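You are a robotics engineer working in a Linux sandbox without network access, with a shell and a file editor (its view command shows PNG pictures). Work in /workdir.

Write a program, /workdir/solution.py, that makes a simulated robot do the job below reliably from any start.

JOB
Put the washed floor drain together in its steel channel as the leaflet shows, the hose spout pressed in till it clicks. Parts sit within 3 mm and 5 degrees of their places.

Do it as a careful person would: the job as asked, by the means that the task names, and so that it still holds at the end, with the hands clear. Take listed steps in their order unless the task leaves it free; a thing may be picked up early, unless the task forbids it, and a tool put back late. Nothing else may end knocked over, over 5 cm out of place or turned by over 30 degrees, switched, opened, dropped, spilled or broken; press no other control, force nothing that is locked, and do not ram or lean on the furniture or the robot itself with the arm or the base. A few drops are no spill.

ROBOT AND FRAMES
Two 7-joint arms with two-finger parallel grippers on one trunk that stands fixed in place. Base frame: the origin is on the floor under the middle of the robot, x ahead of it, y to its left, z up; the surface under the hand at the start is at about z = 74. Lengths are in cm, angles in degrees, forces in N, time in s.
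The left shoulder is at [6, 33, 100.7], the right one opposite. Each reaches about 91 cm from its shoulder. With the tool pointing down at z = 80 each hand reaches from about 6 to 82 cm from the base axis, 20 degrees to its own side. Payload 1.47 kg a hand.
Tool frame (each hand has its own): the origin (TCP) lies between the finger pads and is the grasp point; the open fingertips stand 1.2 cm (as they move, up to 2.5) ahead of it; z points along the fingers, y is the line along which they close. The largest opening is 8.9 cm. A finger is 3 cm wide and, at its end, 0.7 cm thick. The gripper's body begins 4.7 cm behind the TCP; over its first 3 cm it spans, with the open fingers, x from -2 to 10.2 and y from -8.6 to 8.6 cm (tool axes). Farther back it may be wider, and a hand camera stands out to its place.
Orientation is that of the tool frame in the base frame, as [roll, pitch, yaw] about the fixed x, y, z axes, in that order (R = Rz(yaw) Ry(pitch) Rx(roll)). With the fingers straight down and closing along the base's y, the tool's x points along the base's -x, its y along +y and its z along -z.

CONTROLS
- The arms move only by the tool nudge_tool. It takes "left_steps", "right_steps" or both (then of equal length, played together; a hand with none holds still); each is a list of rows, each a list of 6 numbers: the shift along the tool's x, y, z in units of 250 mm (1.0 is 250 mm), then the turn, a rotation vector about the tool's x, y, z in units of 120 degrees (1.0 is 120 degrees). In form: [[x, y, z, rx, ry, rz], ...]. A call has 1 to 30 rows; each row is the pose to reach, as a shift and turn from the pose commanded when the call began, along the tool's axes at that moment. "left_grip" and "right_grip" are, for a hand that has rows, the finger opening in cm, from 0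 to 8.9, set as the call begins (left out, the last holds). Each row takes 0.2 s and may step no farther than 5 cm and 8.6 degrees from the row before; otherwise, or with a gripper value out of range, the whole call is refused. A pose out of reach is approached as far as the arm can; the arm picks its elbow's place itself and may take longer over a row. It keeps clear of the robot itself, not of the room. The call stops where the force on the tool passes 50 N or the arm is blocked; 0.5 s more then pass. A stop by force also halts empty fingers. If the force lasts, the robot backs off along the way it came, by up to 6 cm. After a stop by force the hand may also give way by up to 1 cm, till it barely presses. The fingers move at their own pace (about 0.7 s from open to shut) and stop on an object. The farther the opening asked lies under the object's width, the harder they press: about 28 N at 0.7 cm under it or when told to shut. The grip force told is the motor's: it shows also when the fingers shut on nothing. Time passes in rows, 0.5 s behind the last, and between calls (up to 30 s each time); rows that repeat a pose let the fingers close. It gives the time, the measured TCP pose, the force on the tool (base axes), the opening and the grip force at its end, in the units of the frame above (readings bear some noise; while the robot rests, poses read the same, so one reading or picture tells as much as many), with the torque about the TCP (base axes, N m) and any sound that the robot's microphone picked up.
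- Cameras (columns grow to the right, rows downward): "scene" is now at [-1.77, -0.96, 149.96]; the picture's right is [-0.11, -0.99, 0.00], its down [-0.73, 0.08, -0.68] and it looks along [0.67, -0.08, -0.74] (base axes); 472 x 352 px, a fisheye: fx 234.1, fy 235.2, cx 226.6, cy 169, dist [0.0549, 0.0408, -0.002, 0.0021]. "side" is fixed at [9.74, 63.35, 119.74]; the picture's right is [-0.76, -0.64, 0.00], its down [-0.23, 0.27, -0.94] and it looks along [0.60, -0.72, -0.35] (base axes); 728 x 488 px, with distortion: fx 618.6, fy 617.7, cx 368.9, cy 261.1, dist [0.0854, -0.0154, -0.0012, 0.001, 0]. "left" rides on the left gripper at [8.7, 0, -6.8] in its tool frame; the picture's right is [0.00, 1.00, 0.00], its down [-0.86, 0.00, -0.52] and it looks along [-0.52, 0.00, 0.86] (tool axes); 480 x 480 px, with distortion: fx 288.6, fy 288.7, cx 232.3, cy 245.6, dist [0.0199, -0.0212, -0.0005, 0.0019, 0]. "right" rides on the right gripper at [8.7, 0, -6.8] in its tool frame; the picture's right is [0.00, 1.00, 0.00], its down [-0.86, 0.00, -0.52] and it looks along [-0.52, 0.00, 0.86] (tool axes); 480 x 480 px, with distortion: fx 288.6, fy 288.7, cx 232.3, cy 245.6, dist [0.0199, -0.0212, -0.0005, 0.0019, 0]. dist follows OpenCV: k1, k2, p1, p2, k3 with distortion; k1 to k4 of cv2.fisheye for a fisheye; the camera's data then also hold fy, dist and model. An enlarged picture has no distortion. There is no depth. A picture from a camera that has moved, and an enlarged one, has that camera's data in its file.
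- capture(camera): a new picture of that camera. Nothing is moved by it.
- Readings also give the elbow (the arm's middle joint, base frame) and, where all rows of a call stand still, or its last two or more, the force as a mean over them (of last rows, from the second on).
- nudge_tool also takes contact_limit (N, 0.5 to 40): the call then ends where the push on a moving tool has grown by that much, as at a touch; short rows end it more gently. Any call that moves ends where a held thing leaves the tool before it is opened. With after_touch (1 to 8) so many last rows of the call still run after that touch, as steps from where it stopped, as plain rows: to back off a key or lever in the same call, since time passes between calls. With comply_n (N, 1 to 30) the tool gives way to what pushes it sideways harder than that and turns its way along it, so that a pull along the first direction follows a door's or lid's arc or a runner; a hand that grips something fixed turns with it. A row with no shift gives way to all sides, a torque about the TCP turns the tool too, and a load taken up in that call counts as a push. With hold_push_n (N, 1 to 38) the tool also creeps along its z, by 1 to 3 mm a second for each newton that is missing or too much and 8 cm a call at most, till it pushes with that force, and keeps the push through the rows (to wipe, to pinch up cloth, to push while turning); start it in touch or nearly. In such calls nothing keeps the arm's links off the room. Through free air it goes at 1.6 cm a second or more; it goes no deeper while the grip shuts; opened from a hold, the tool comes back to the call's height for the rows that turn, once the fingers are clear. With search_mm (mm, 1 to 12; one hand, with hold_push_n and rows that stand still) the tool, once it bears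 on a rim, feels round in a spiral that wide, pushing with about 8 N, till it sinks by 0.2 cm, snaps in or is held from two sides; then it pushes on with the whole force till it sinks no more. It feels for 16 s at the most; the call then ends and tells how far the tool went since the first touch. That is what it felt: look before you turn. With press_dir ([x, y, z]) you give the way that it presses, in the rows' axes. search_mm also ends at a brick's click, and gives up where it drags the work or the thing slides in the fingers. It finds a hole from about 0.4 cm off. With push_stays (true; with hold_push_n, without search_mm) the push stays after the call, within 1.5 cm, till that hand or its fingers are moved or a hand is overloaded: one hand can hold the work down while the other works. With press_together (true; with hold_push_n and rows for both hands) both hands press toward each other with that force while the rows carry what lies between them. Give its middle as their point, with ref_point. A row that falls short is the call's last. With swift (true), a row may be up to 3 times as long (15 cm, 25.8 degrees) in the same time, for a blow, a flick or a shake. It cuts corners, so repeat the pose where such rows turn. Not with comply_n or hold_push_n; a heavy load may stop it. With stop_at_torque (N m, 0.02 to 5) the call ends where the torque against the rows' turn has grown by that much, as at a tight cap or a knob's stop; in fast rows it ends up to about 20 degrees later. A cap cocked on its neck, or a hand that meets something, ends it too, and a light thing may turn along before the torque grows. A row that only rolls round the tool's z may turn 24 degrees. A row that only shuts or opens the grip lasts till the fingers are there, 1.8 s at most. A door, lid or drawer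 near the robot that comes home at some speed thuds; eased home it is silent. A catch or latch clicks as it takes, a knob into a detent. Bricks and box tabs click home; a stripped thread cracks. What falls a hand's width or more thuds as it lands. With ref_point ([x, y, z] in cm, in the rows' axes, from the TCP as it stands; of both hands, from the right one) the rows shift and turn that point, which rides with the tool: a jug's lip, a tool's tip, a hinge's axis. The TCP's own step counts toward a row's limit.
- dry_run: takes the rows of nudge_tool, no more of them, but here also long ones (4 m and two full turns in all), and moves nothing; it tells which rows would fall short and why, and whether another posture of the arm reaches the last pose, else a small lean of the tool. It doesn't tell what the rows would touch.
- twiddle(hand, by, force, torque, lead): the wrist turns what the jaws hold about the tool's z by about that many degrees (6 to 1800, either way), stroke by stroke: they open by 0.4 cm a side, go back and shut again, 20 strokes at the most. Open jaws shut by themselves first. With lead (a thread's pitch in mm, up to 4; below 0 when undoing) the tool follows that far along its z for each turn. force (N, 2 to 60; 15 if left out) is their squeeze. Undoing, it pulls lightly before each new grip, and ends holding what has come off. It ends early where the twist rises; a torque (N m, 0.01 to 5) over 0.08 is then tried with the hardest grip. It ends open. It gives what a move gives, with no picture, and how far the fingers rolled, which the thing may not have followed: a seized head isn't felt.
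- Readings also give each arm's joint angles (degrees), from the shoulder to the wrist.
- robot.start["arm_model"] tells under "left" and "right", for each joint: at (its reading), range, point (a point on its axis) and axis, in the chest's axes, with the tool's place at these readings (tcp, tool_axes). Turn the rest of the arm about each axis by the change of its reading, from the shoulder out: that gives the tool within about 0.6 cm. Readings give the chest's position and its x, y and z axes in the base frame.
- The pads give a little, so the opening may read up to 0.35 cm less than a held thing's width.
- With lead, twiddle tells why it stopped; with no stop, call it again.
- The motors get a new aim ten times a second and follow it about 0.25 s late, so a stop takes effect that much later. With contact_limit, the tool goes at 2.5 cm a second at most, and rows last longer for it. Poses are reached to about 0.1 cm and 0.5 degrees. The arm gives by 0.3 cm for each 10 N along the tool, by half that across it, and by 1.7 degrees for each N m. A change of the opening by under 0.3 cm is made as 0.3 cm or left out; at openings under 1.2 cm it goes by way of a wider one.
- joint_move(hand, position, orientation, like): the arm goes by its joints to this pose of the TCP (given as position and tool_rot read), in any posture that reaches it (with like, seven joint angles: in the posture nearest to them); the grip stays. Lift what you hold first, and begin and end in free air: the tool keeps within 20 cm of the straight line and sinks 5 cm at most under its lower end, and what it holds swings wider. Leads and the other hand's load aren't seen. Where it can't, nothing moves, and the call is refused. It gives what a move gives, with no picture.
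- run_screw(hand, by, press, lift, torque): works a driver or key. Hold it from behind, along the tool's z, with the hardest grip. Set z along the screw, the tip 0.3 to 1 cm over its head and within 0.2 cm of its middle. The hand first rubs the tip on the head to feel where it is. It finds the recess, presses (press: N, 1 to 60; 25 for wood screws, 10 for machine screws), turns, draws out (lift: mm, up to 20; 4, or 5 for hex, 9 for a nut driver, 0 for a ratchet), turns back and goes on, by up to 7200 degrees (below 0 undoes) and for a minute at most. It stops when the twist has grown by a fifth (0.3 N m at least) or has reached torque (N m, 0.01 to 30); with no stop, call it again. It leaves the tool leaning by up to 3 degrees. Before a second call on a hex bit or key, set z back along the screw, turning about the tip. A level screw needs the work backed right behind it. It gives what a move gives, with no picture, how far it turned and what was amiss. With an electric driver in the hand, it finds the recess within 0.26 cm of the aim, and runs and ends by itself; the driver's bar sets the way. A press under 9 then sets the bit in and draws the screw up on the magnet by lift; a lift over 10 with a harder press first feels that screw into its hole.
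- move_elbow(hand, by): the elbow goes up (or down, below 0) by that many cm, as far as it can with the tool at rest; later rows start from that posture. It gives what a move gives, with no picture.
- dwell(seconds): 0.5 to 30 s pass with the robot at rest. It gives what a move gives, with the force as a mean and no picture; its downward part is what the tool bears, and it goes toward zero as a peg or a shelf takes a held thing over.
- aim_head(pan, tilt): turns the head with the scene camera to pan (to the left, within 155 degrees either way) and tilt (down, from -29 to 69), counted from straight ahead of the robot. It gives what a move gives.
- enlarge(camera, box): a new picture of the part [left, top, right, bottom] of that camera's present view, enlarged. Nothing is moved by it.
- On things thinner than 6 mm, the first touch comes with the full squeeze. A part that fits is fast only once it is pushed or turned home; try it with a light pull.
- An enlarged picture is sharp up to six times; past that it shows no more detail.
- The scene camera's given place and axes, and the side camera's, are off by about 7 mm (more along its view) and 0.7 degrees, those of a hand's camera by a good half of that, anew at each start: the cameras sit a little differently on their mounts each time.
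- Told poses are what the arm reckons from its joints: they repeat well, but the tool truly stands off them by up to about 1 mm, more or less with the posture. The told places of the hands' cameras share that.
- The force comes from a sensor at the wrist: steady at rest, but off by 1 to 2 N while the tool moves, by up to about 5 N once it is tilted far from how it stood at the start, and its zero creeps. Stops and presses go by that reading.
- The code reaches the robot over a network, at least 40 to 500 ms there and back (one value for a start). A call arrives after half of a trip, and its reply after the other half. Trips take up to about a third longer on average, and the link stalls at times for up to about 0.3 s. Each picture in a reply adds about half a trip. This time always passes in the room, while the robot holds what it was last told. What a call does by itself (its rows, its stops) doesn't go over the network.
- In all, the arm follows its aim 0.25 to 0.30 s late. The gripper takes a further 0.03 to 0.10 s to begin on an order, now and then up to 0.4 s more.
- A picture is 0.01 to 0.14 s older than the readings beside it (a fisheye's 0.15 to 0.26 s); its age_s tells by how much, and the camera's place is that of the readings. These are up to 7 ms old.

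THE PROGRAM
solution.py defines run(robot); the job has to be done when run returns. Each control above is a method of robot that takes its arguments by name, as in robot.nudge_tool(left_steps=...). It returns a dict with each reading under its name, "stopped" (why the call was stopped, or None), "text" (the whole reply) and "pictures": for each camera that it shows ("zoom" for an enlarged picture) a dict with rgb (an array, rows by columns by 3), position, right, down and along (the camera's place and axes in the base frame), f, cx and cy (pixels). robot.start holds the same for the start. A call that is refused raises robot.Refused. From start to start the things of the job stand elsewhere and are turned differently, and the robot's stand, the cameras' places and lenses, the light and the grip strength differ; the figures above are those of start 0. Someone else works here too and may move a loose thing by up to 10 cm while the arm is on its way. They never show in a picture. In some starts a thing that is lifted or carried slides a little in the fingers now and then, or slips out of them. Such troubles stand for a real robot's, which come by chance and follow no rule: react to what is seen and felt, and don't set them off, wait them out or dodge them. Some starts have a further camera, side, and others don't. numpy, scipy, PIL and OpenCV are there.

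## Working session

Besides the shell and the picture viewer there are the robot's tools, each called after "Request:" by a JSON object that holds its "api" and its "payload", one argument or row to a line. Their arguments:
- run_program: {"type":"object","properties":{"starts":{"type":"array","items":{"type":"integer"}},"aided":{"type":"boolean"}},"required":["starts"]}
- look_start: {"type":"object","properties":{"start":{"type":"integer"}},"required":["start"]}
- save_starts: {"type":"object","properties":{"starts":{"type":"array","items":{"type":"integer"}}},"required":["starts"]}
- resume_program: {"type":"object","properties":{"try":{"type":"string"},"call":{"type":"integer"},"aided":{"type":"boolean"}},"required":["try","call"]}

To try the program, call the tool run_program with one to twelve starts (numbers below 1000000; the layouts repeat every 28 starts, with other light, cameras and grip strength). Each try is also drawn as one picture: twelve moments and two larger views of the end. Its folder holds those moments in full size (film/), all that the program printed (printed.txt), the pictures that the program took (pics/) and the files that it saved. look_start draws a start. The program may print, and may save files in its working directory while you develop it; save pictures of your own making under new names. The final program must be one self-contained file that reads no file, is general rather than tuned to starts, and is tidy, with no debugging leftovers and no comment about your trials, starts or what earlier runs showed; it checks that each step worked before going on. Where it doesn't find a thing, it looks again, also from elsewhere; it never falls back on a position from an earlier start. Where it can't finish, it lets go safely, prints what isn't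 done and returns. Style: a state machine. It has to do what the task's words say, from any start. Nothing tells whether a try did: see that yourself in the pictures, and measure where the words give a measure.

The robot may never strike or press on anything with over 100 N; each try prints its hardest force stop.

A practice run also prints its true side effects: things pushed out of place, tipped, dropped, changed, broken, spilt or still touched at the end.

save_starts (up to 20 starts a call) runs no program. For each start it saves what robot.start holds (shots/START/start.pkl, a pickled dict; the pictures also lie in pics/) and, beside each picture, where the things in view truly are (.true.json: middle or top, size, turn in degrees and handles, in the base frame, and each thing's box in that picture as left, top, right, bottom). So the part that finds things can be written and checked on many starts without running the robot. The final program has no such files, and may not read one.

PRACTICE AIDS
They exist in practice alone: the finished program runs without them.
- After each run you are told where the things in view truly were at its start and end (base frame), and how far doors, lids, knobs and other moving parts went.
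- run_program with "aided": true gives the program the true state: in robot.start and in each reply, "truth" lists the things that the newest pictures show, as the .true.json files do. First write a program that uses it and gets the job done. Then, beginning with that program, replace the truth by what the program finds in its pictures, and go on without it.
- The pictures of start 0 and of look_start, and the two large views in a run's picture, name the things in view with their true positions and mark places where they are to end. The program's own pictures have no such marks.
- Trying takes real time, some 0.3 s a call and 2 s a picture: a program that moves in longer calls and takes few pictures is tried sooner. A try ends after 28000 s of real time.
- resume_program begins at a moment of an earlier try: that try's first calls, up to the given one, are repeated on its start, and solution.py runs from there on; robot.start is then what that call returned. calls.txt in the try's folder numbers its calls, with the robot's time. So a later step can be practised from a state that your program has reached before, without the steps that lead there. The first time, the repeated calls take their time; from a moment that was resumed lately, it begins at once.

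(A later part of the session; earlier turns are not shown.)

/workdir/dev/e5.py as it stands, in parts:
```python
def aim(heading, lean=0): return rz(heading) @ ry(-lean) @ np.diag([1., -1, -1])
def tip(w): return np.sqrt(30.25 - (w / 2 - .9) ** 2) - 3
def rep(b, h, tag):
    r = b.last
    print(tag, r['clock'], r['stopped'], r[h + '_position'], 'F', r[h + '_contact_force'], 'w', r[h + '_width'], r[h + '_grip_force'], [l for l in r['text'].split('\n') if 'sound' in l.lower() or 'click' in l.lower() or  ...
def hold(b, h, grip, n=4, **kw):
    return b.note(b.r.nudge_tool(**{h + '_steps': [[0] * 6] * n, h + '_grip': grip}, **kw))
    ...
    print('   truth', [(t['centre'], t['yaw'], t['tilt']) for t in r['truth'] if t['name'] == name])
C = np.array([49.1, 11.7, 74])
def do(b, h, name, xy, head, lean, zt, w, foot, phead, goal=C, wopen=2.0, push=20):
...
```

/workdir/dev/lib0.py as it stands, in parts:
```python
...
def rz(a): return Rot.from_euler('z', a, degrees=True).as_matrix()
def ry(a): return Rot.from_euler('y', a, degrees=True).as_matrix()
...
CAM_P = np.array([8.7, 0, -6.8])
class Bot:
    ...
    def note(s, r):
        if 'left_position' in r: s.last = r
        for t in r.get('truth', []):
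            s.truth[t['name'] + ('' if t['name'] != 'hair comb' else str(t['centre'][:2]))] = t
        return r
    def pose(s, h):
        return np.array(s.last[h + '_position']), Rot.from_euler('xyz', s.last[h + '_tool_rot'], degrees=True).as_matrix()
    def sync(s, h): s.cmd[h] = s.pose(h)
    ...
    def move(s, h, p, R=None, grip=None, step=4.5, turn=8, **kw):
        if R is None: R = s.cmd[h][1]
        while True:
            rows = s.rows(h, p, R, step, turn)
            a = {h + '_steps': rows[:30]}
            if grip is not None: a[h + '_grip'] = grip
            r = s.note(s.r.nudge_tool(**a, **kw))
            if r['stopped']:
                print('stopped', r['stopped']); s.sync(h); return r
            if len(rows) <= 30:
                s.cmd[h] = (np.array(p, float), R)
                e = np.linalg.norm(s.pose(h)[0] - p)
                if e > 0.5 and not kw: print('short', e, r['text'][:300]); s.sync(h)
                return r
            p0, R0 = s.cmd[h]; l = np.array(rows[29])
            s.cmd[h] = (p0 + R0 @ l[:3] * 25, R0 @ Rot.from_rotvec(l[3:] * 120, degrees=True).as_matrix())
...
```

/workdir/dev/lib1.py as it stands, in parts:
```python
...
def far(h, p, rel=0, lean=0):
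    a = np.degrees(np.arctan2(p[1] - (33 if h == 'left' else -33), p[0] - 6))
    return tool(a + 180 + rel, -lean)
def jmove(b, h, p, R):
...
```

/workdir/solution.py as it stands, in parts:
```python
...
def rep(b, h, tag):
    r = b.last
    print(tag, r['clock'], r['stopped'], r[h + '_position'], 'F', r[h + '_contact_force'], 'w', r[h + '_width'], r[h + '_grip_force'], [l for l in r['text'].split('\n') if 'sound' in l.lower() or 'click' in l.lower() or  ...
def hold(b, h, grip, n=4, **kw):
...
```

View /workdir/runs/007_start6/film.png

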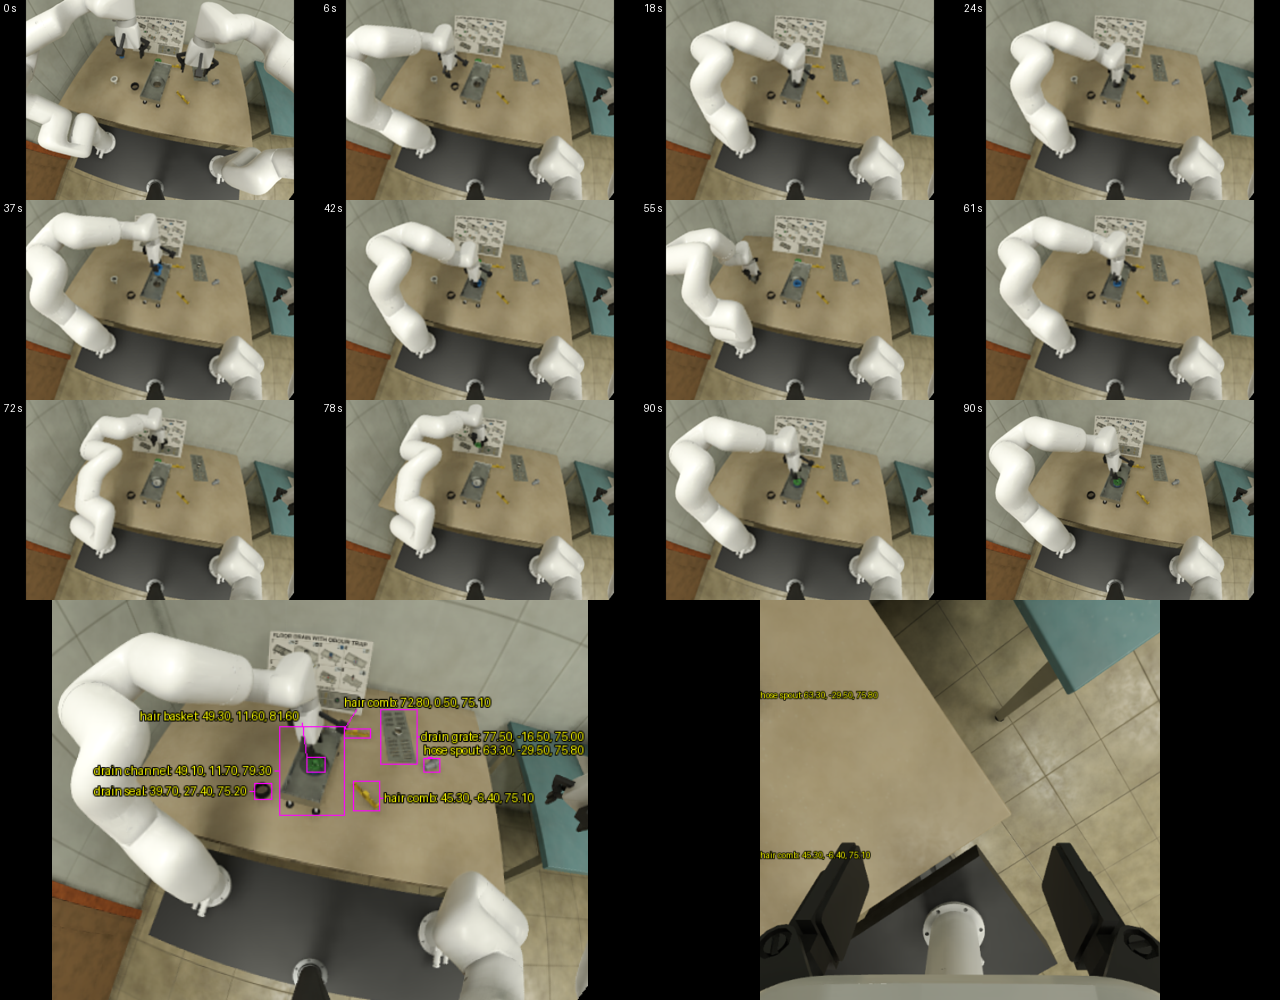

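```bash
cd /workdir; python - <<'EOF'
s=open('dev/e5.py').read()
open('dev/lib2.py','w').write(s[:s.index("C = np.array")]+'''
def zoom(b, cam, P, half):
    pic = b.r.start['pictures'][cam] if cam == 'side' else None
    if cam == 'side':
        o, r, d, a, f, cx, cy = [np.array(pic[k]) for k in ('position', 'right', 'down', 'along', 'f', 'cx', 'cy')]
    else:
        p, R = b.pose(cam); o = p + R @ CAM_P; r = R @ [0, 1, 0]; d = R @ [-.8563, 0, -.5164]; a = R @ [-.5164, 0, .8563]; f, cx, cy = 288.6, 232, 245
    v = np.array(P) - o; z = v @ a; u, w, k = cx + f * (v @ r) / z, cy + f * (v @ d) / z, f * half / z
    box = [int(max(0, u - k)), int(max(0, w - k)), int(min(728 if cam == 'side' else 480, u + k)), int(min(480, w + k))]
    r = b.note(b.r.enlarge(camera=cam, box=box))
    return r
def tz(b, cam, P, half, name):
    r = zoom(b, cam, P, half)
    print('   truth', [(t['centre'], t['yaw'], t['tilt']) for t in r.get('truth', []) if t['name'] == name])
''')
EOF
cat > dev/e6.py <<'EOF'
def run(robot):
    b = Bot(robot); h = 'left'
    jmove(b, 'right', [30, -50, 108], far('right', [30, -50, 108], 0, 20))
    R = aim(-95); g = np.array([46.7, 26.8, 74 + 1.7]) - R[:, 2] * tip(5.8); S = [46.7, 26.8, 75.2]
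    jmove(b, h, g + [0, 0, 14], R)
    b.move(h, g, R, grip=7.8, step=2.5); tz(b, h, S, 6, 'drain seal')
    for w in (6.0, 5.7, 5.4, 5.1, 4.8):
        hold(b, h, w); rep(b, h, 'shut'); tz(b, h, S, 6, 'drain seal')
    for dz in (1, 3, 8):
        b.move(h, g + [0, 0, dz], R, step=1); rep(b, h, 'lift'); tz(b, h, np.array(S) + [0, 0, dz], 6, 'drain seal')
EOF
cat dev/lib0.py dev/lib1.py dev/lib2.py dev/e6.py > solution.py; cat dev/sheet.py
```

```text
import sys, glob
from PIL import Image, ImageDraw
def sheet(files, out, cols=4, size=480):
    rows=(len(files)+cols-1)//cols
    W=Image.new('RGB',(size*cols,size*rows))
    for i,f in enumerate(files):
        im=Image.open(f).convert('RGB'); k=size/max(im.size); im=im.resize((int(im.width*k),int(im.height*k)),Image.LANCZOS)
        ImageDraw.Draw(im).text((3,3),f.split('/')[-1],fill=(255,0,255))
        W.paste(im,((i%cols)*size,(i//cols)*size))
    W.save(out)
if __name__=='__main__':
    sheet(sys.argv[4:], sys.argv[1], int(sys.argv[2]), int(sys.argv[3]))
```

Request:
{"api": "run_program", "payload": {
  "starts": [6],
  "aided": true
}}

```text
start 6: the program ran to its end; ended at 20 s after 20 calls; force stops 0; side effects: none; picture: runs/008_start6/film.png
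truly, at the start (base frame, cm): drain channel middle [49.1, 11.7, 79.3], turned -5.0 degrees; drain seal middle [46.7, 26.8, 75.2], turned -129.0 degrees; odour trap middle [74.8, 47.6, 76.7], turned 14.0 degrees; dip tube middle [47.7, 42.3, 76.4], turned 73.0 degrees; hair basket middle [74.9, 16.4, 75.4], turned 48.0 degrees; hair comb middle [45.3, -6.4, 75.1], turned 140.0 degrees; hair comb middle [72.8, 0.5, 75.1], turned -176.0 degrees; drain grate middle [77.5, -16.5, 75.0], turned 9.0 degrees; hose spout middle [63.3, -29.5, 75.8], turned 126.0 degrees
truly, at the end (base frame, cm): drain channel middle [49.1, 11.7, 79.3], turned -5.0 degrees; drain seal middle [46.6, 26.8, 75.2], turned -129.0 degrees; odour trap middle [74.8, 47.6, 76.7], turned 14.0 degrees; dip tube middle [47.7, 42.3, 76.4], turned 73.0 degrees; hair basket middle [74.9, 16.4, 75.4], turned 48.0 degrees; hair comb middle [45.3, -6.4, 75.1], turned 140.0 degrees; hair comb middle [72.8, 0.5, 75.1], turned -176.0 degrees; drain grate middle [77.5, -16.5, 75.0], turned 9.0 degrees; hose spout middle [63.3, -29.5, 75.8], turned 126.0 degrees
jm 3.5 None [-0.01 -0.02 -0.06] [-35. -54.   0. 146.  -0.  68.   0.] [-35.3, -54.0, -0.1, 146.3, 0.0, 67.9, 0.0]
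jm 5.8 None [-0.03  0.01 -0.05] [  9.  -8.  -0. 134.  -0.  54. -86.] [9.3, -7.7, -0.7, 133.9, 0.0, 53.6, -86.2]
   truth [([46.7, 26.8, 75.2], -129.0, 0)]
shut 9.6 None [46.71, 26.82, 77.84] F [0.3, -0.2, 0.1] w 6.01 0.0 []
   truth [([46.7, 26.8, 75.2], -129.0, 0)]
shut 11.0 None [46.71, 26.82, 77.85] F [0.4, -0.2, 0.1] w 5.68 0.2 []
   truth [([46.7, 26.8, 75.2], -129.0, 0)]
shut 12.5 None [46.71, 26.82, 77.84] F [0.3, -0.1, -0.2] w 5.51 1.7 []
   truth [([46.7, 26.8, 75.2], -129.0, 0)]
shut 14.2 None [46.71, 26.82, 77.83] F [0.3, -0.2, -0.1] w 5.08 1.9 []
   truth [([46.7, 26.8, 75.2], -129.0, 0)]
shut 15.8 None [46.71, 26.82, 77.83] F [0.3, -0.1, -0.3] w 4.79 1.7 []
   truth [([46.7, 26.8, 75.2], -129.0, 0)]
lift 16.7 None [46.66, 26.81, 78.89] F [0.1, -0.1, -0.2] w 4.75 1.7 []
   truth [([46.5, 26.8, 75.4], -129.0, 6)]
lift 17.8 None [46.67, 26.82, 80.89] F [0.4, 0.0, -0.3] w 4.72 0.1 []
   truth [([46.6, 26.8, 75.2], -129.0, 0)]
lift 19.5 None [46.67, 26.82, 85.87] F [0.3, 0.0, 0.0] w 4.72 0.1 []
   truth [([46.6, 26.8, 75.2], -129.0, 0)]
```

```bash
cd /workdir; python dev/sheet.py pics/s.png 3 400 $(ls runs/008_start6/pics/*zoom.png)
```

```text
(no output)
```

View /workdir/pics/s.png

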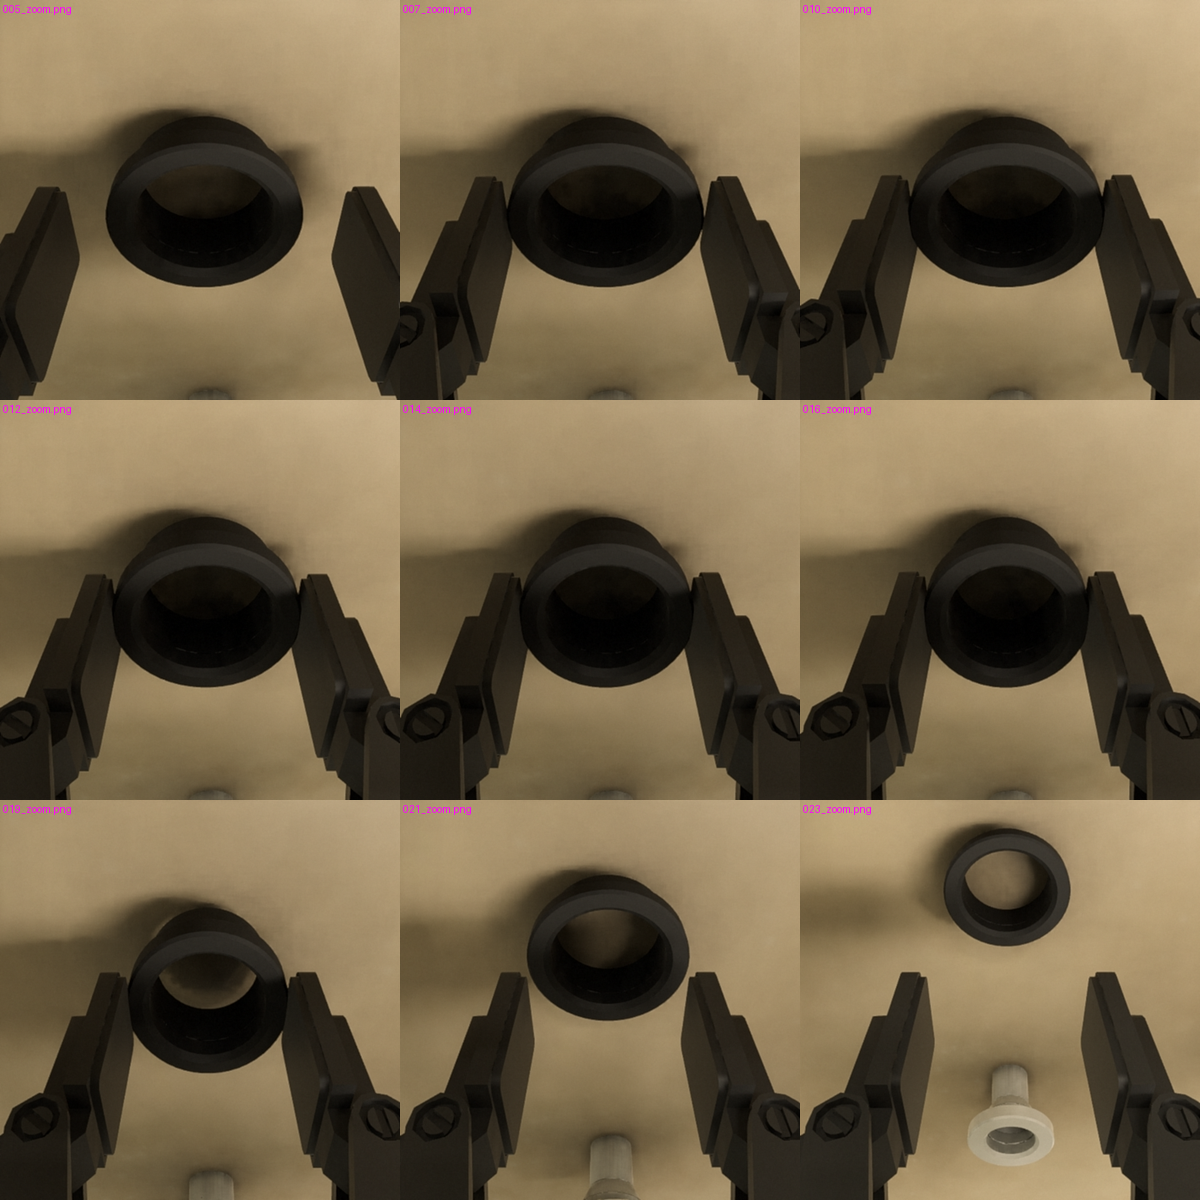

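```bash
cd /workdir; cat > dev/e7.py <<'EOF'
C = np.array([49.1, 11.7, 74])
def settle(b, h, p, R):
    for k in range(2):
        p0, R0 = b.pose(h)
        row = list(R0.T @ (p - p0) / 25) + list(Rot.from_matrix(R0.T @ R).as_rotvec(degrees=True) / 120)
        b.note(b.r.nudge_tool(**{h + '_steps': [row]}))
        print('   settle', np.round(p0 - p, 2), '->', np.round(b.pose(h)[0] - p, 2), np.round(Rot.from_matrix(R @ b.pose(h)[1].T).as_rotvec(degrees=True), 2))
    b.sync(h)
def do(b, h, name, g, R, w, e, R2, wopen=2.0, push=20, hover=5, up=16):
    jmove(b, h, g + [0, 0, 12], R)
    b.move(h, g, R, grip=min(8.9, w + wopen), step=2.5); rep(b, h, name + ' down')
    hold(b, h, max(0, w - 0.7)); rep(b, h, 'shut')
    b.move(h, g + [0, 0, up], R, step=2); rep(b, h, 'lift'); tz(b, h, b.pose(h)[0] + R[:, 2] * 3, 7, name)
    jmove(b, h, np.r_[e[:2], g[2] + up + 2], R2); rep(b, h, 'over')
    b.move(h, e + [0, 0, hover], R2, step=2); settle(b, h, e + [0, 0, hover], R2); tz(b, h, b.pose(h)[0] + R2[:, 2] * 3, 7, name)
    b.move(h, e - [0, 0, .5], R2, step=.4, contact_limit=5); rep(b, h, 'touch'); print('   above seat', np.round(b.pose(h)[0] - e, 2)); tz(b, h, b.pose(h)[0] + R2[:, 2] * 3, 7, name)
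    if push:
        b.move(h, e - [0, 0, 1.4], R2, step=.15, contact_limit=push); rep(b, h, 'push'); print('   above seat', np.round(b.pose(h)[0] - e, 2)); tz(b, h, b.pose(h)[0] + R2[:, 2] * 3, 7, name)
    b.sync(h); hold(b, h, w + .6); rep(b, h, 'open')
    b.move(h, np.r_[e[:2], 74 + 20], R2, step=2); tz(b, h, e, 7, name)
def run(robot):
    b = Bot(robot)
    jmove(b, 'right', [30, -50, 108], far('right', [30, -50, 108], 0, 20))
    R = aim(-95); off = R[:, 1] * 2.16 - R[:, 2] * tip(1.5)
    do(b, 'left', 'drain seal', np.array([46.7, 26.8, 75.75]) + off, R, 1.4, C + [0, 0, 3.65 + 1.75] + off, R, push=30)
    jmove(b, 'left', [30, 50, 108], far('left', [30, 50, 108], 0, 20))
    u = rz(-5)[:, 0]
    R = aim(50); R2 = aim(85)
    do(b, 'right', 'hair comb', np.array([45.3, -6.4, 74.8]) - R[:, 2] * tip(1.4), R, 1.4, C - 8.8 * u + [0, 0, 7.45 + .8] - R2[:, 2] * tip(1.4), R2, push=10)
    R = aim(9, 10); R2 = aim(-5, 10)
    do(b, 'right', 'drain grate', np.array([77.5, -16.5, 74.65]) - R[:, 2] * tip(4), R, 4.0, C + [0, 0, 9.9 + .65] - R2[:, 2] * tip(4), R2, push=10, hover=2)
    ax = rz(126) @ ry(104) @ [0, 0, 1]; gp = np.array([63.3, -29.5, 75.8]) + ax * (3.9 - 2.85)
    R = aim(-54, 0); R = aim(126, -35)
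    jmove(b, 'right', gp + [0, 0, 14], aim(0, 0)); tz(b, 'right', gp, 6, 'hose spout')
EOF
sed -i "s/print(tag, r\['clock'\], r\['stopped'\]/print(tag, r['clock'], (r['stopped'] or '')[:60]/" dev/lib2.py
sed -i "s/print('stopped', r\['stopped'\]); s.sync/s.sync/; s/print('short', e, r\['text'\]\[:300\])/print('short', e)/" dev/lib0.py
cat dev/lib0.py dev/lib1.py dev/lib2.py dev/e7.py > solution.py
```

```text
(no output)
```

Request:
{"api": "run_program", "payload": {
  "starts": [6],
  "aided": true
}}

```text
start 6: the program ran to its end; ended at 74 s after 55 calls; force stops 0; side effects: none; picture: runs/009_start6/film.png
truly, at the start (base frame, cm): drain channel middle [49.1, 11.7, 79.3], turned -5.0 degrees; drain seal middle [46.7, 26.8, 75.2], turned -129.0 degrees; odour trap middle [74.8, 47.6, 76.7], turned 14.0 degrees; dip tube middle [47.7, 42.3, 76.4], turned 73.0 degrees; hair basket middle [74.9, 16.4, 75.4], turned 48.0 degrees; hair comb middle [45.3, -6.4, 75.1], turned 140.0 degrees; hair comb middle [72.8, 0.5, 75.1], turned -176.0 degrees; drain grate middle [77.5, -16.5, 75.0], turned 9.0 degrees; hose spout middle [63.3, -29.5, 75.8], turned 126.0 degrees
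truly, at the end (base frame, cm): drain channel middle [49.0, 11.7, 79.3], turned -5.0 degrees; drain seal middle [49.0, 11.8, 79.8], turned -127.0 degrees; odour trap middle [74.8, 47.6, 76.7], turned 14.0 degrees; dip tube middle [47.7, 42.3, 76.4], turned 73.0 degrees; hair basket middle [74.9, 16.4, 75.4], turned 48.0 degrees; hair comb middle [40.3, 12.5, 82.6], turned 175.0 degrees; hair comb middle [72.8, 0.5, 75.1], turned -176.0 degrees; drain grate middle [49.1, 11.8, 85.0], turned -5.0 degrees; hose spout middle [62.9, -29.8, 75.8], turned 172.0 degrees
.35] F [0.4, 0.0, -0.1] w 1.39 19.0 []
   truth [([45.3, -6.3, 91.2], 140.0, 0), ([72.8, 0.5, 75.1], -176.0, 0)]
jm 40.1 None [-0.02  0.08 -0.03] [ 53.  20.  -0.  94.  -0.  67. -32.] [51.2, 19.9, 2.1, 93.5, -0.6, 66.6, -31.6]
over 40.1  [40.31, 12.55, 95.27] F [0.2, 0.0, 0.0] w 1.39 18.9 []
   settle [ 0.06 -0.08  0.03] -> [-0.   -0.02 -0.06] [ 0.41  0.07 -0.3 ]
   settle [-0.   -0.02 -0.06] -> [-0.02 -0.02  0.1 ] [-0.11 -0.09  0.2 ]
   truth [([40.3, 12.5, 87.7], 175.0, 0), ([72.8, 0.5, 75.1], -176.0, 0)]
touch 46.8 stopped in row 15 (right hand): the force on the tool change [40.33, 12.48, 84.76] F [0.0, -0.4, 0.7] w 1.39 18.8 []
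   above seat [-0.    0.01  0.01]
   truth [([40.3, 12.5, 82.7], 175.0, 0), ([72.8, 0.5, 75.1], -176.0, 0)]
push 48.5 stopped in row 6 (right hand): the force on the tool changed [40.33, 12.49, 84.76] F [0.4, -0.1, 0.7] w 1.39 19.0 []
   above seat [-0.    0.02  0.01]
   truth [([40.3, 12.5, 82.7], 175.0, 0), ([72.8, 0.5, 75.1], -176.0, 0)]
open 50.2  [40.33, 12.49, 84.76] F [0.5, -0.2, 0.4] w 2.01 0.1 []
   truth [([40.3, 12.5, 82.6], 175.0, 0), ([72.8, 0.5, 75.1], -176.0, 0)]
jm 53.5 None [ 0.03  0.04 -0.05] [13. 52. -0. 56. -1. 63.  4.] [13.2, 51.6, 0.0, 55.7, -0.5, 62.6, 4.2]
drain grate down 55.1  [77.1, -16.68, 77.05] F [0.6, -0.4, 0.6] w 6.01 0.0 []
shut 56.9  [77.05, -16.69, 77.1] F [0.5, -0.4, 0.6] w 3.99 27.6 []
lift 59.2  [77.01, -16.63, 92.99] F [1.2, -0.4, -3.3] w 3.99 27.7 []
   truth [([77.5, -16.5, 90.9], 9.0, 0)]
jm 61.1 None [-0.08  0.   -0.05] [50. 25. -2. 88. -8. 61. 58.] [49.2, 25.0, -0.2, 88.5, -9.1, 60.9, 58.1]
over 61.1  [48.61, 11.74, 94.95] F [0.9, -0.5, -3.2] w 3.99 27.7 []
   settle [0.12 0.02 0.1 ] -> [-0.01 -0.01 -0.08] [0.4  0.07 0.07]
   settle [-0.01 -0.01 -0.08] -> [ 0.   -0.01  0.09] [-0.11 -0.09 -0.02]
   truth [([49.1, 11.7, 86.9], -5.0, 0)]
touch 66.3 stopped in row 7 (right hand): the force on the tool changed [48.66, 11.73, 87.07] F [0.3, -0.3, -1.8] w 3.99 27.7 []
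   above seat [-0.03 -0.01  0.17]
   truth [([49.1, 11.7, 85.0], -5.0, 0)]
push 68.2 stopped in row 6 (right hand): the force on the tool changed [48.67, 11.78, 87.06] F [0.8, -0.2, -1.8] w 3.99 27.8 []
   above seat [-0.02  0.04  0.16]
   truth [([49.1, 11.8, 85.0], -5.0, 0)]
open 69.9  [48.63, 11.71, 87.06] F [0.5, -0.2, 0.4] w 4.55 0.0 []
   truth [([49.1, 11.8, 85.0], -5.0, 0)]
jm 74.0 None [ 0.03  0.02 -0.01] [ 4. 23. -0. 99. -0. 58.  4.] [4.7, 22.5, -0.3, 99.5, -0.1, 57.8, 4.5]
   truth [([62.9, -29.8, 75.8], 172.0, 103)]
```

```bash
cd /workdir; grep -v '^jm' runs/009_start6/printed.txt | cut -c1-190; python dev/sheet.py pics/s.png 5 300 $(ls runs/009_start6/pics/*zoom.png)
```

```text
drain seal down 7.4  [44.56, 26.98, 78.31] F [0.2, -0.3, -0.1] w 3.37 0.0 []
shut 9.2  [44.53, 26.99, 78.29] F [0.2, 0.1, -0.1] w 1.35 23.3 []
lift 11.4  [44.48, 27.0, 94.4] F [0.6, 0.2, 0.0] w 1.35 23.5 []
   truth [([46.7, 26.8, 91.4], -128.0, 2)]
over 12.8  [46.94, 11.82, 96.26] F [0.2, 0.1, -0.1] w 1.35 23.9 []
   settle [0.   0.05 0.  ] -> [ 0.    0.05 -0.01] [-0.11 -0.09 -0.  ]
   settle [ 0.    0.05 -0.01] -> [ 0.02 -0.06  0.  ] [-0.11 -0.09 -0.  ]
   truth [([49.2, 11.6, 83.9], -128.0, 2)]
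touch 19.0 stopped in row 12 (left hand): the force on the tool changed [46.92, 11.92, 83.15] F [-0.5, 0.8, 0.3] w 1.35 23.6 []
   above seat [-0.03  0.03  1.25]
   truth [([49.1, 11.7, 80.2], -128.0, 3)]
push 22.9 stopped in row 16 (left hand): the force on the tool changed [46.69, 12.05, 82.08] F [-5.6, 2.5, 3.1] w 1.45 25.9 []
   above seat [-0.26  0.16  0.18]
   truth [([49.0, 11.8, 79.8], -127.0, 18)]
open 25.0  [46.7, 12.04, 82.09] F [0.7, -0.5, 0.1] w 1.95 0.1 []
   truth [([49.0, 11.8, 79.8], -127.0, 18)]
hair comb down 33.7  [45.4, -6.34, 77.34] F [0.7, -0.2, 0.4] w 3.4 0.0 []
shut 36.2  [45.34, -6.29, 77.3] F [0.4, -0.1, 0.2] w 1.39 19.3 []
lift 38.6  [45.33, -6.29, 93.35] F [0.4, 0.0, -0.1] w 1.39 19.0 []
   truth [([45.3, -6.3, 91.2], 140.0, 0), ([72.8, 0.5, 75.1], -176.0, 0)]
over 40.1  [40.31, 12.55, 95.27] F [0.2, 0.0, 0.0] w 1.39 18.9 []
   settle [ 0.06 -0.08  0.03] -> [-0.   -0.02 -0.06] [ 0.41  0.07 -0.3 ]
   settle [-0.   -0.02 -0.06] -> [-0.02 -0.02  0.1 ] [-0.11 -0.09  0.2 ]
   truth [([40.3, 12.5, 87.7], 175.0, 0), ([72.8, 0.5, 75.1], -176.0, 0)]
touch 46.8 stopped in row 15 (right hand): the force on the tool change [40.33, 12.48, 84.76] F [0.0, -0.4, 0.7] w 1.39 18.8 []
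   above seat [-0.    0.01  0.01]
   truth [([40.3, 12.5, 82.7], 175.0, 0), ([72.8, 0.5, 75.1], -176.0, 0)]
push 48.5 stopped in row 6 (right hand): the force on the tool changed [40.33, 12.49, 84.76] F [0.4, -0.1, 0.7] w 1.39 19.0 []
   above seat [-0.    0.02  0.01]
   truth [([40.3, 12.5, 82.7], 175.0, 0), ([72.8, 0.5, 75.1], -176.0, 0)]
open 50.2  [40.33, 12.49, 84.76] F [0.5, -0.2, 0.4] w 2.01 0.1 []
   truth [([40.3, 12.5, 82.6], 175.0, 0), ([72.8, 0.5, 75.1], -176.0, 0)]
drain grate down 55.1  [77.1, -16.68, 77.05] F [0.6, -0.4, 0.6] w 6.01 0.0 []
shut 56.9  [77.05, -16.69, 77.1] F [0.5, -0.4, 0.6] w 3.99 27.6 []
lift 59.2  [77.01, -16.63, 92.99] F [1.2, -0.4, -3.3] w 3.99 27.7 []
   truth [([77.5, -16.5, 90.9], 9.0, 0)]
over 61.1  [48.61, 11.74, 94.95] F [0.9, -0.5, -3.2] w 3.99 27.7 []
   settle [0.12 0.02 0.1 ] -> [-0.01 -0.01 -0.08] [0.4  0.07 0.07]
   settle [-0.01 -0.01 -0.08] -> [ 0.   -0.01  0.09] [-0.11 -0.09 -0.02]
   truth [([49.1, 11.7, 86.9], -5.0, 0)]
touch 66.3 stopped in row 7 (right hand): the force on the tool changed [48.66, 11.73, 87.07] F [0.3, -0.3, -1.8] w 3.99 27.7 []
   above seat [-0.03 -0.01  0.17]
   truth [([49.1, 11.7, 85.0], -5.0, 0)]
push 68.2 stopped in row 6 (right hand): the force on the tool changed [48.67, 11.78, 87.06] F [0.8, -0.2, -1.8] w 3.99 27.8 []
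   above seat [-0.02  0.04  0.16]
   truth [([49.1, 11.8, 85.0], -5.0, 0)]
open 69.9  [48.63, 11.71, 87.06] F [0.5, -0.2, 0.4] w 4.55 0.0 []
   truth [([49.1, 11.8, 85.0], -5.0, 0)]
   truth [([62.9, -29.8, 75.8], 172.0, 103)]
```

View /workdir/pics/s.png

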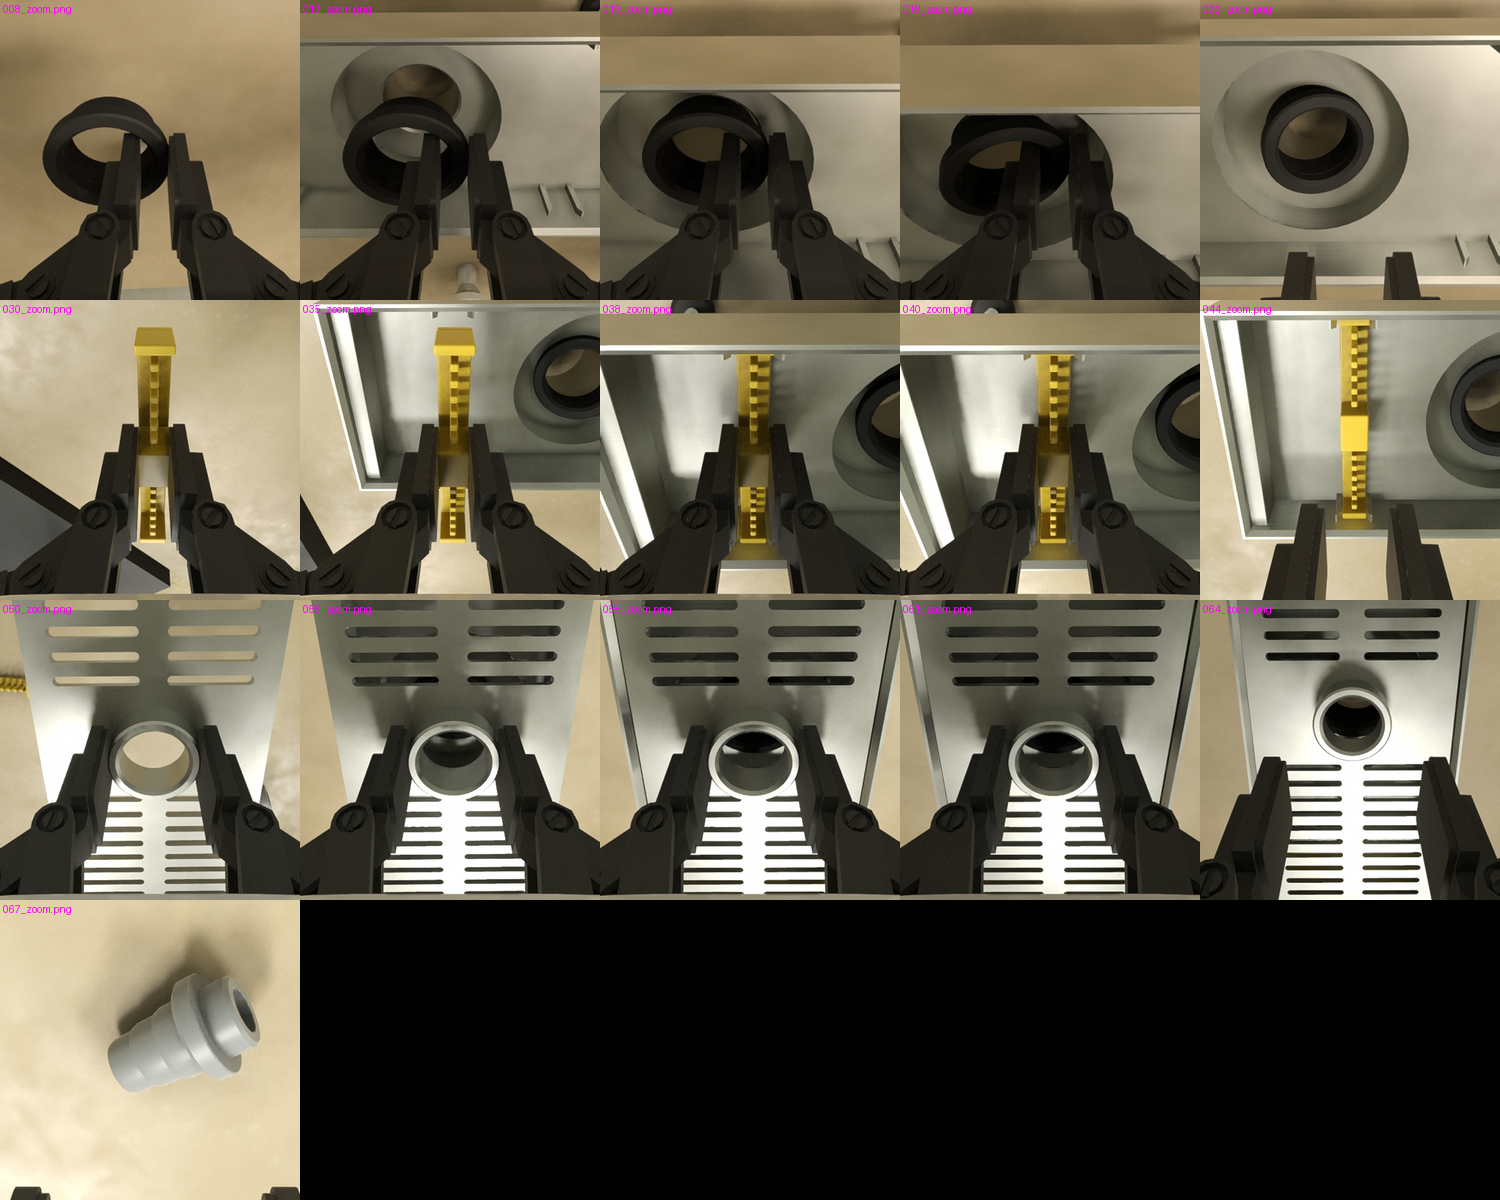

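```bash
cd /workdir; sed -n 8,16p runs/009_start6/calls.txt; cat > dev/e8.py <<'EOF'
C = np.array([49.1, 11.7, 74])
def run(robot):
    b = Bot(robot); h = 'left'
    R = aim(-95)
    hold(b, h, 2.1); rep(b, h, 'open'); p = b.pose(h)[0]
    b.move(h, p + [0, 0, 4], R, step=2); tz(b, h, C + [0, 0, 6], 6, 'drain seal')
    e = C + [0, 0, 6.05] - R[:, 2] * tip(4.4)
    b.move(h, e + [0, 0, 3], R, grip=4.4); b.move(h, e + [0, 0, 1.6], R)
    for dz in np.arange(1.4, -1.5, -.15):
        b.move(h, e + [0, 0, dz], R); rep(b, h, '%.2f %.2f' % (dz, b.pose(h)[0][2] - e[2]))
        if b.last[h + '_contact_force'][2] > 38: break
    b.move(h, e + [0, 0, 5], R); tz(b, h, C + [0, 0, 6], 6, 'drain seal')
EOF
cat dev/lib0.py dev/lib1.py dev/lib2.py dev/e8.py > solution.py
```

```text
8 14.4 s nudge_tool
9 15.2 s nudge_tool
10 16.0 s nudge_tool
11 16.1 s enlarge
12 19.0 s nudge_tool
13 19.0 s enlarge
14 22.9 s nudge_tool
15 23.0 s enlarge
16 25.0 s nudge_tool
```

Request:
{"api": "resume_program", "payload": {
  "try": "009_start6",
  "call": 13,
  "aided": true
}}

```text
start 6: the program ran to its end; ended at 40 s after 23 calls; force stops 0; side effects: none; picture: runs/010_start6/film.png
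truly, at the start (base frame, cm): drain channel middle [49.1, 11.7, 79.3], turned -5.0 degrees; drain seal middle [46.7, 26.8, 75.2], turned -129.0 degrees; odour trap middle [74.8, 47.6, 76.7], turned 14.0 degrees; dip tube middle [47.7, 42.3, 76.4], turned 73.0 degrees; hair basket middle [74.9, 16.4, 75.4], turned 48.0 degrees; hair comb middle [45.3, -6.4, 75.1], turned 140.0 degrees; hair comb middle [72.8, 0.5, 75.1], turned -176.0 degrees; drain grate middle [77.5, -16.5, 75.0], turned 9.0 degrees; hose spout middle [63.3, -29.5, 75.8], turned 126.0 degrees
truly, at the end (base frame, cm): drain channel middle [49.1, 11.7, 79.3], turned -5.0 degrees; drain seal middle [49.1, 11.7, 78.9], turned -128.0 degrees; odour trap middle [74.8, 47.6, 76.7], turned 14.0 degrees; dip tube middle [47.7, 42.3, 76.4], turned 73.0 degrees; hair basket middle [74.9, 16.4, 75.4], turned 48.0 degrees; hair comb middle [45.3, -6.4, 75.1], turned 140.0 degrees; hair comb middle [72.8, 0.5, 75.1], turned -176.0 degrees; drain grate middle [77.5, -16.5, 75.0], turned 9.0 degrees; hose spout middle [63.3, -29.5, 75.8], turned 126.0 degrees
open 20.8  [46.95, 11.88, 83.19] F [0.0, 0.0, 0.2] w 2.08 0.2 []
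   truth [([49.1, 11.7, 80.2], -128.0, 3)]
1.40 1.47 25.1  [49.17, 11.69, 83.86] F [0.0, 0.0, 0.1] w 4.39 0.1 []
1.25 1.32 26.1  [49.17, 11.67, 83.71] F [0.6, -0.2, 1.2] w 4.39 0.9 []
1.10 1.25 26.9  [49.2, 11.65, 83.64] F [-0.6, 0.2, 3.7] w 4.39 1.1 []
0.95 1.15 27.6  [49.2, 11.64, 83.54] F [-0.9, 0.4, 4.3] w 4.39 0.8 []
0.80 1.06 28.4  [49.21, 11.66, 83.45] F [-0.7, -0.5, 4.8] w 4.39 0.4 []
0.65 1.00 29.2  [49.19, 11.65, 83.39] F [-0.2, 0.8, 5.7] w 4.39 1.0 []
0.50 0.91 30.1  [49.21, 11.65, 83.3] F [-1.2, 0.0, 6.3] w 4.39 0.6 []
0.35 0.77 31.1  [49.2, 11.66, 83.16] F [-0.1, -0.1, 6.8] w 4.46 1.0 []
0.20 0.68 31.9  [49.22, 11.66, 83.07] F [-1.1, 0.5, 8.4] w 4.46 1.8 []
0.05 0.49 32.7  [49.2, 11.63, 82.88] F [-1.5, 1.4, 8.1] w 4.46 1.7 []
short 0.5106481992273467
-0.10 0.40 33.5  [49.2, 11.63, 82.79] F [-1.4, 0.4, 8.3] w 4.46 1.3 []
-0.25 0.06 34.3  [49.18, 11.63, 82.45] F [-1.3, 0.2, 13.8] w 4.49 2.1 []
-0.40 0.05 35.0  [49.22, 11.63, 82.44] F [-2.8, 0.5, 16.3] w 4.49 2.6 []
short 0.6001779401396262
-0.55 0.04 35.9  [49.21, 11.63, 82.43] F [-3.6, 1.6, 19.8] w 4.55 4.1 []
short 0.7379811617548668
-0.70 0.01 37.2  [49.3, 11.62, 82.4] F [-5.8, 3.4, 32.0] w 4.59 7.9 []
short 0.8247435626344429
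-0.85 -0.03 38.6  [49.21, 11.65, 82.36] F [-10.3, 5.4, 46.3] w 4.75 13.3 []
   truth [([49.1, 11.7, 78.9], -128.0, 0)]
```

```bash
cd /workdir; cat > dev/e9.py <<'EOF'
C = np.array([49.1, 11.75, 74])
def run(robot):
    b = Bot(robot); h = 'right'
    ax = rz(172) @ ry(104) @ [0, 0, 1]; gp = np.array([62.9, -29.8, 75.8]) + ax * (1.55 - 2.85)
    R = aim(-8, 48); off = np.array([-.4, 0, tip(4.2) - .7])
    g = gp - R @ off
    jmove(b, h, g + [0, 0, 8], R)
    b.move(h, g, R, grip=6.2, step=2); rep(b, h, 'down'); tz(b, h, gp, 6, 'hose spout')
    hold(b, h, 3.5); rep(b, h, 'shut')
    b.move(h, g + [0, 0, 18], R, step=2); rep(b, h, 'lift'); tz(b, h, gp + [0, 0, 18], 6, 'hose spout')
    R2 = aim(85, -56); e = C + [0, 0, 10.8 + 1.55] - R2 @ off
    jmove(b, h, e + [0, 0, 8], R2); b.move(h, e + [0, 0, 2.5], R2); tz(b, h, C + [0, 0, 15], 6, 'hose spout')
    b.move(h, e - [0, 0, .5], R2, step=.3, contact_limit=4); rep(b, h, 'touch'); print('   above seat', np.round(b.pose(h)[0] - e, 2)); tz(b, h, C + [0, 0, 13], 6, 'hose spout')
    b.sync(h); hold(b, h, 5.5); b.move(h, e + [0, 0, 9], R2, step=2); tz(b, h, C + [0, 0, 13], 6, 'hose spout')
    R = aim(50); e = C + [0, 0, 10.8 + 2.1] - R[:, 2] * tip(3.4)
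    jmove(b, h, e + [0, 0, 8], R); b.move(h, e + [0, 0, 5.5], R, grip=3.4); b.move(h, e + [0, 0, 1.5], R, step=1, contact_limit=4); tz(b, h, C + [0, 0, 13], 6, 'hose spout')
    for dz in np.arange(1.2, -1.5, -.15):
        b.move(h, e + [0, 0, dz], R); rep(b, h, '%.2f %.2f' % (dz, b.pose(h)[0][2] - e[2]))
        if any(k in b.last['text'] for k in ('click', 'sound')): print(b.last['text'][-400:], list(b.last))
        if b.last[h + '_contact_force'][2] > 38: break
    b.move(h, e + [0, 0, 7], R); tz(b, h, C + [0, 0, 13], 6, 'hose spout')
EOF
cat dev/lib0.py dev/lib1.py dev/lib2.py dev/e9.py > solution.py
```

```text
(no output)
```

Request:
{"api": "resume_program", "payload": {
  "try": "009_start6",
  "call": 55,
  "aided": true
}}

```text
start 6: the program ran to its end; ended at 114 s after 39 calls; force stops 0; side effects: none; picture: runs/011_start6/film.png
truly, at the start (base frame, cm): drain channel middle [49.1, 11.7, 79.3], turned -5.0 degrees; drain seal middle [46.7, 26.8, 75.2], turned -129.0 degrees; odour trap middle [74.8, 47.6, 76.7], turned 14.0 degrees; dip tube middle [47.7, 42.3, 76.4], turned 73.0 degrees; hair basket middle [74.9, 16.4, 75.4], turned 48.0 degrees; hair comb middle [45.3, -6.4, 75.1], turned 140.0 degrees; hair comb middle [72.8, 0.5, 75.1], turned -176.0 degrees; drain grate middle [77.5, -16.5, 75.0], turned 9.0 degrees; hose spout middle [63.3, -29.5, 75.8], turned 126.0 degrees
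truly, at the end (base frame, cm): drain channel middle [49.0, 11.7, 79.3], turned -5.0 degrees; drain seal middle [49.0, 11.8, 79.8], turned -127.0 degrees; odour trap middle [74.8, 47.6, 76.7], turned 14.0 degrees; dip tube middle [47.7, 42.3, 76.4], turned 73.0 degrees; hair basket middle [74.9, 16.4, 75.4], turned 48.0 degrees; hair comb middle [40.3, 12.5, 82.6], turned 175.0 degrees; hair comb middle [72.8, 0.5, 75.1], turned -176.0 degrees; drain grate middle [49.1, 11.8, 85.0], turned -5.0 degrees; hose spout middle [73.4, -17.0, 75.8], turned -142.0 degrees
jm 77.4 None [0.04 0.01 0.05] [ 54.  32. -55. 139. -20. -27.  44.] [53.5, 30.8, -53.4, 138.8, -16.8, -26.3, 41.3]
down 79.0  [63.16, -29.87, 77.46] F [1.6, -0.7, 0.5] w 6.17 0.1 []
   truth [([62.9, -29.8, 75.8], 172.0, 103)]
shut 80.9  [63.19, -29.87, 77.57] F [1.4, -0.7, 3.2] w 4.12 16.6 []
lift 83.3  [63.1, -29.84, 95.49] F [1.5, -0.5, 0.1] w 4.12 16.0 []
   truth [([62.6, -29.1, 93.7], 165.0, 104)]
no ik right [49.2 13.3 95. ]
short 9.905134292441266
   truth [([50.7, 2.5, 91.0], 76.0, 51)]
touch 89.1  [51.81, 4.1, 90.47] F [0.3, 0.6, 0.2] w 4.12 16.4 []
   above seat [ 2.57 -9.25  3.52]
   truth [([50.5, 2.7, 90.8], 77.0, 50)]
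short 10.941489620972115
   truth [([73.4, -17.0, 75.8], -142.0, 103)]
jm 94.0 None [ 0.02  0.02 -0.06] [46. 31.  0. 74. -0. 75. -4.] [45.4, 30.8, 0.9, 73.9, -0.4, 75.4, -4.0]
   truth [([73.4, -17.0, 75.8], -142.0, 103)]
1.20 1.23 98.5  [49.09, 11.81, 90.57] F [0.3, 0.1, 0.3] w 3.4 0.1 []
1.05 1.15 99.3  [49.09, 11.78, 90.49] F [0.3, 0.0, 0.2] w 3.4 0.1 []
0.90 0.89 100.1  [49.11, 11.69, 90.23] F [0.6, 0.0, 0.3] w 3.4 0.0 []
0.75 0.82 100.9  [49.1, 11.67, 90.16] F [0.2, 0.2, 0.4] w 3.4 0.1 []
0.60 0.68 101.7  [49.1, 11.69, 90.02] F [0.4, 0.0, 0.3] w 3.4 0.0 []
0.45 0.45 102.5  [49.1, 11.7, 89.79] F [0.4, 0.0, 0.6] w 3.4 0.1 []
0.30 0.37 103.3  [49.11, 11.69, 89.71] F [0.6, 0.3, 0.3] w 3.4 0.1 []
0.15 0.26 104.0  [49.1, 11.72, 89.6] F [0.4, 0.1, 0.1] w 3.4 0.1 []
0.00 0.06 104.8  [49.1, 11.7, 89.4] F [0.2, -0.1, 0.2] w 3.4 0.1 []
-0.15 -0.07 105.7  [49.12, 11.7, 89.27] F [0.4, 0.2, 0.9] w 3.4 0.1 []
-0.30 -0.23 106.4  [49.09, 11.71, 89.11] F [0.2, 0.1, 0.2] w 3.4 0.1 []
-0.45 -0.34 107.2  [49.1, 11.72, 89.0] F [0.4, 0.3, 0.3] w 3.4 0.0 []
-0.60 -0.53 108.0  [49.09, 11.69, 88.81] F [0.5, 0.0, 0.3] w 3.4 0.0 []
-0.75 -0.70 108.8  [49.08, 11.73, 88.64] F [0.4, 0.0, 0.2] w 3.4 0.0 []
-0.90 -0.83 109.6  [49.08, 11.71, 88.51] F [0.3, 0.2, 0.4] w 3.4 0.1 []
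-1.05 -0.87 110.4  [49.09, 11.72, 88.47] F [0.1, -0.2, 2.2] w 3.4 0.3 []
-1.20 -0.88 111.2  [49.1, 11.73, 88.46] F [-1.1, -1.6, 5.7] w 3.4 0.2 []
-1.35 -0.88 112.0  [49.1, 11.75, 88.46] F [-1.5, -2.0, 6.8] w 3.4 0.5 []
short 0.618492855834873
-1.50 -0.88 112.8  [49.1, 11.75, 88.46] F [-2.5, -2.9, 8.6] w 3.43 0.8 []
short 0.5529558120366945
   truth [([73.4, -17.0, 75.8], -142.0, 103)]
```

```bash
cd /workdir; head -16 runs/011_start6/printed.txt | cut -c1-190; python dev/sheet.py pics/s.png 4 360 $(ls runs/011_start6/pics/*zoom.png | tail -7)
```

```text
jm 77.4 None [0.04 0.01 0.05] [ 54.  32. -55. 139. -20. -27.  44.] [53.5, 30.8, -53.4, 138.8, -16.8, -26.3, 41.3]
down 79.0  [63.16, -29.87, 77.46] F [1.6, -0.7, 0.5] w 6.17 0.1 []
   truth [([62.9, -29.8, 75.8], 172.0, 103)]
shut 80.9  [63.19, -29.87, 77.57] F [1.4, -0.7, 3.2] w 4.12 16.6 []
lift 83.3  [63.1, -29.84, 95.49] F [1.5, -0.5, 0.1] w 4.12 16.0 []
   truth [([62.6, -29.1, 93.7], 165.0, 104)]
no ik right [49.2 13.3 95. ]
short 9.905134292441266
   truth [([50.7, 2.5, 91.0], 76.0, 51)]
touch 89.1  [51.81, 4.1, 90.47] F [0.3, 0.6, 0.2] w 4.12 16.4 []
   above seat [ 2.57 -9.25  3.52]
   truth [([50.5, 2.7, 90.8], 77.0, 50)]
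short 10.941489620972115
   truth [([73.4, -17.0, 75.8], -142.0, 103)]
jm 94.0 None [ 0.02  0.02 -0.06] [46. 31.  0. 74. -0. 75. -4.] [45.4, 30.8, 0.9, 73.9, -0.4, 75.4, -4.0]
   truth [([73.4, -17.0, 75.8], -142.0, 103)]
```

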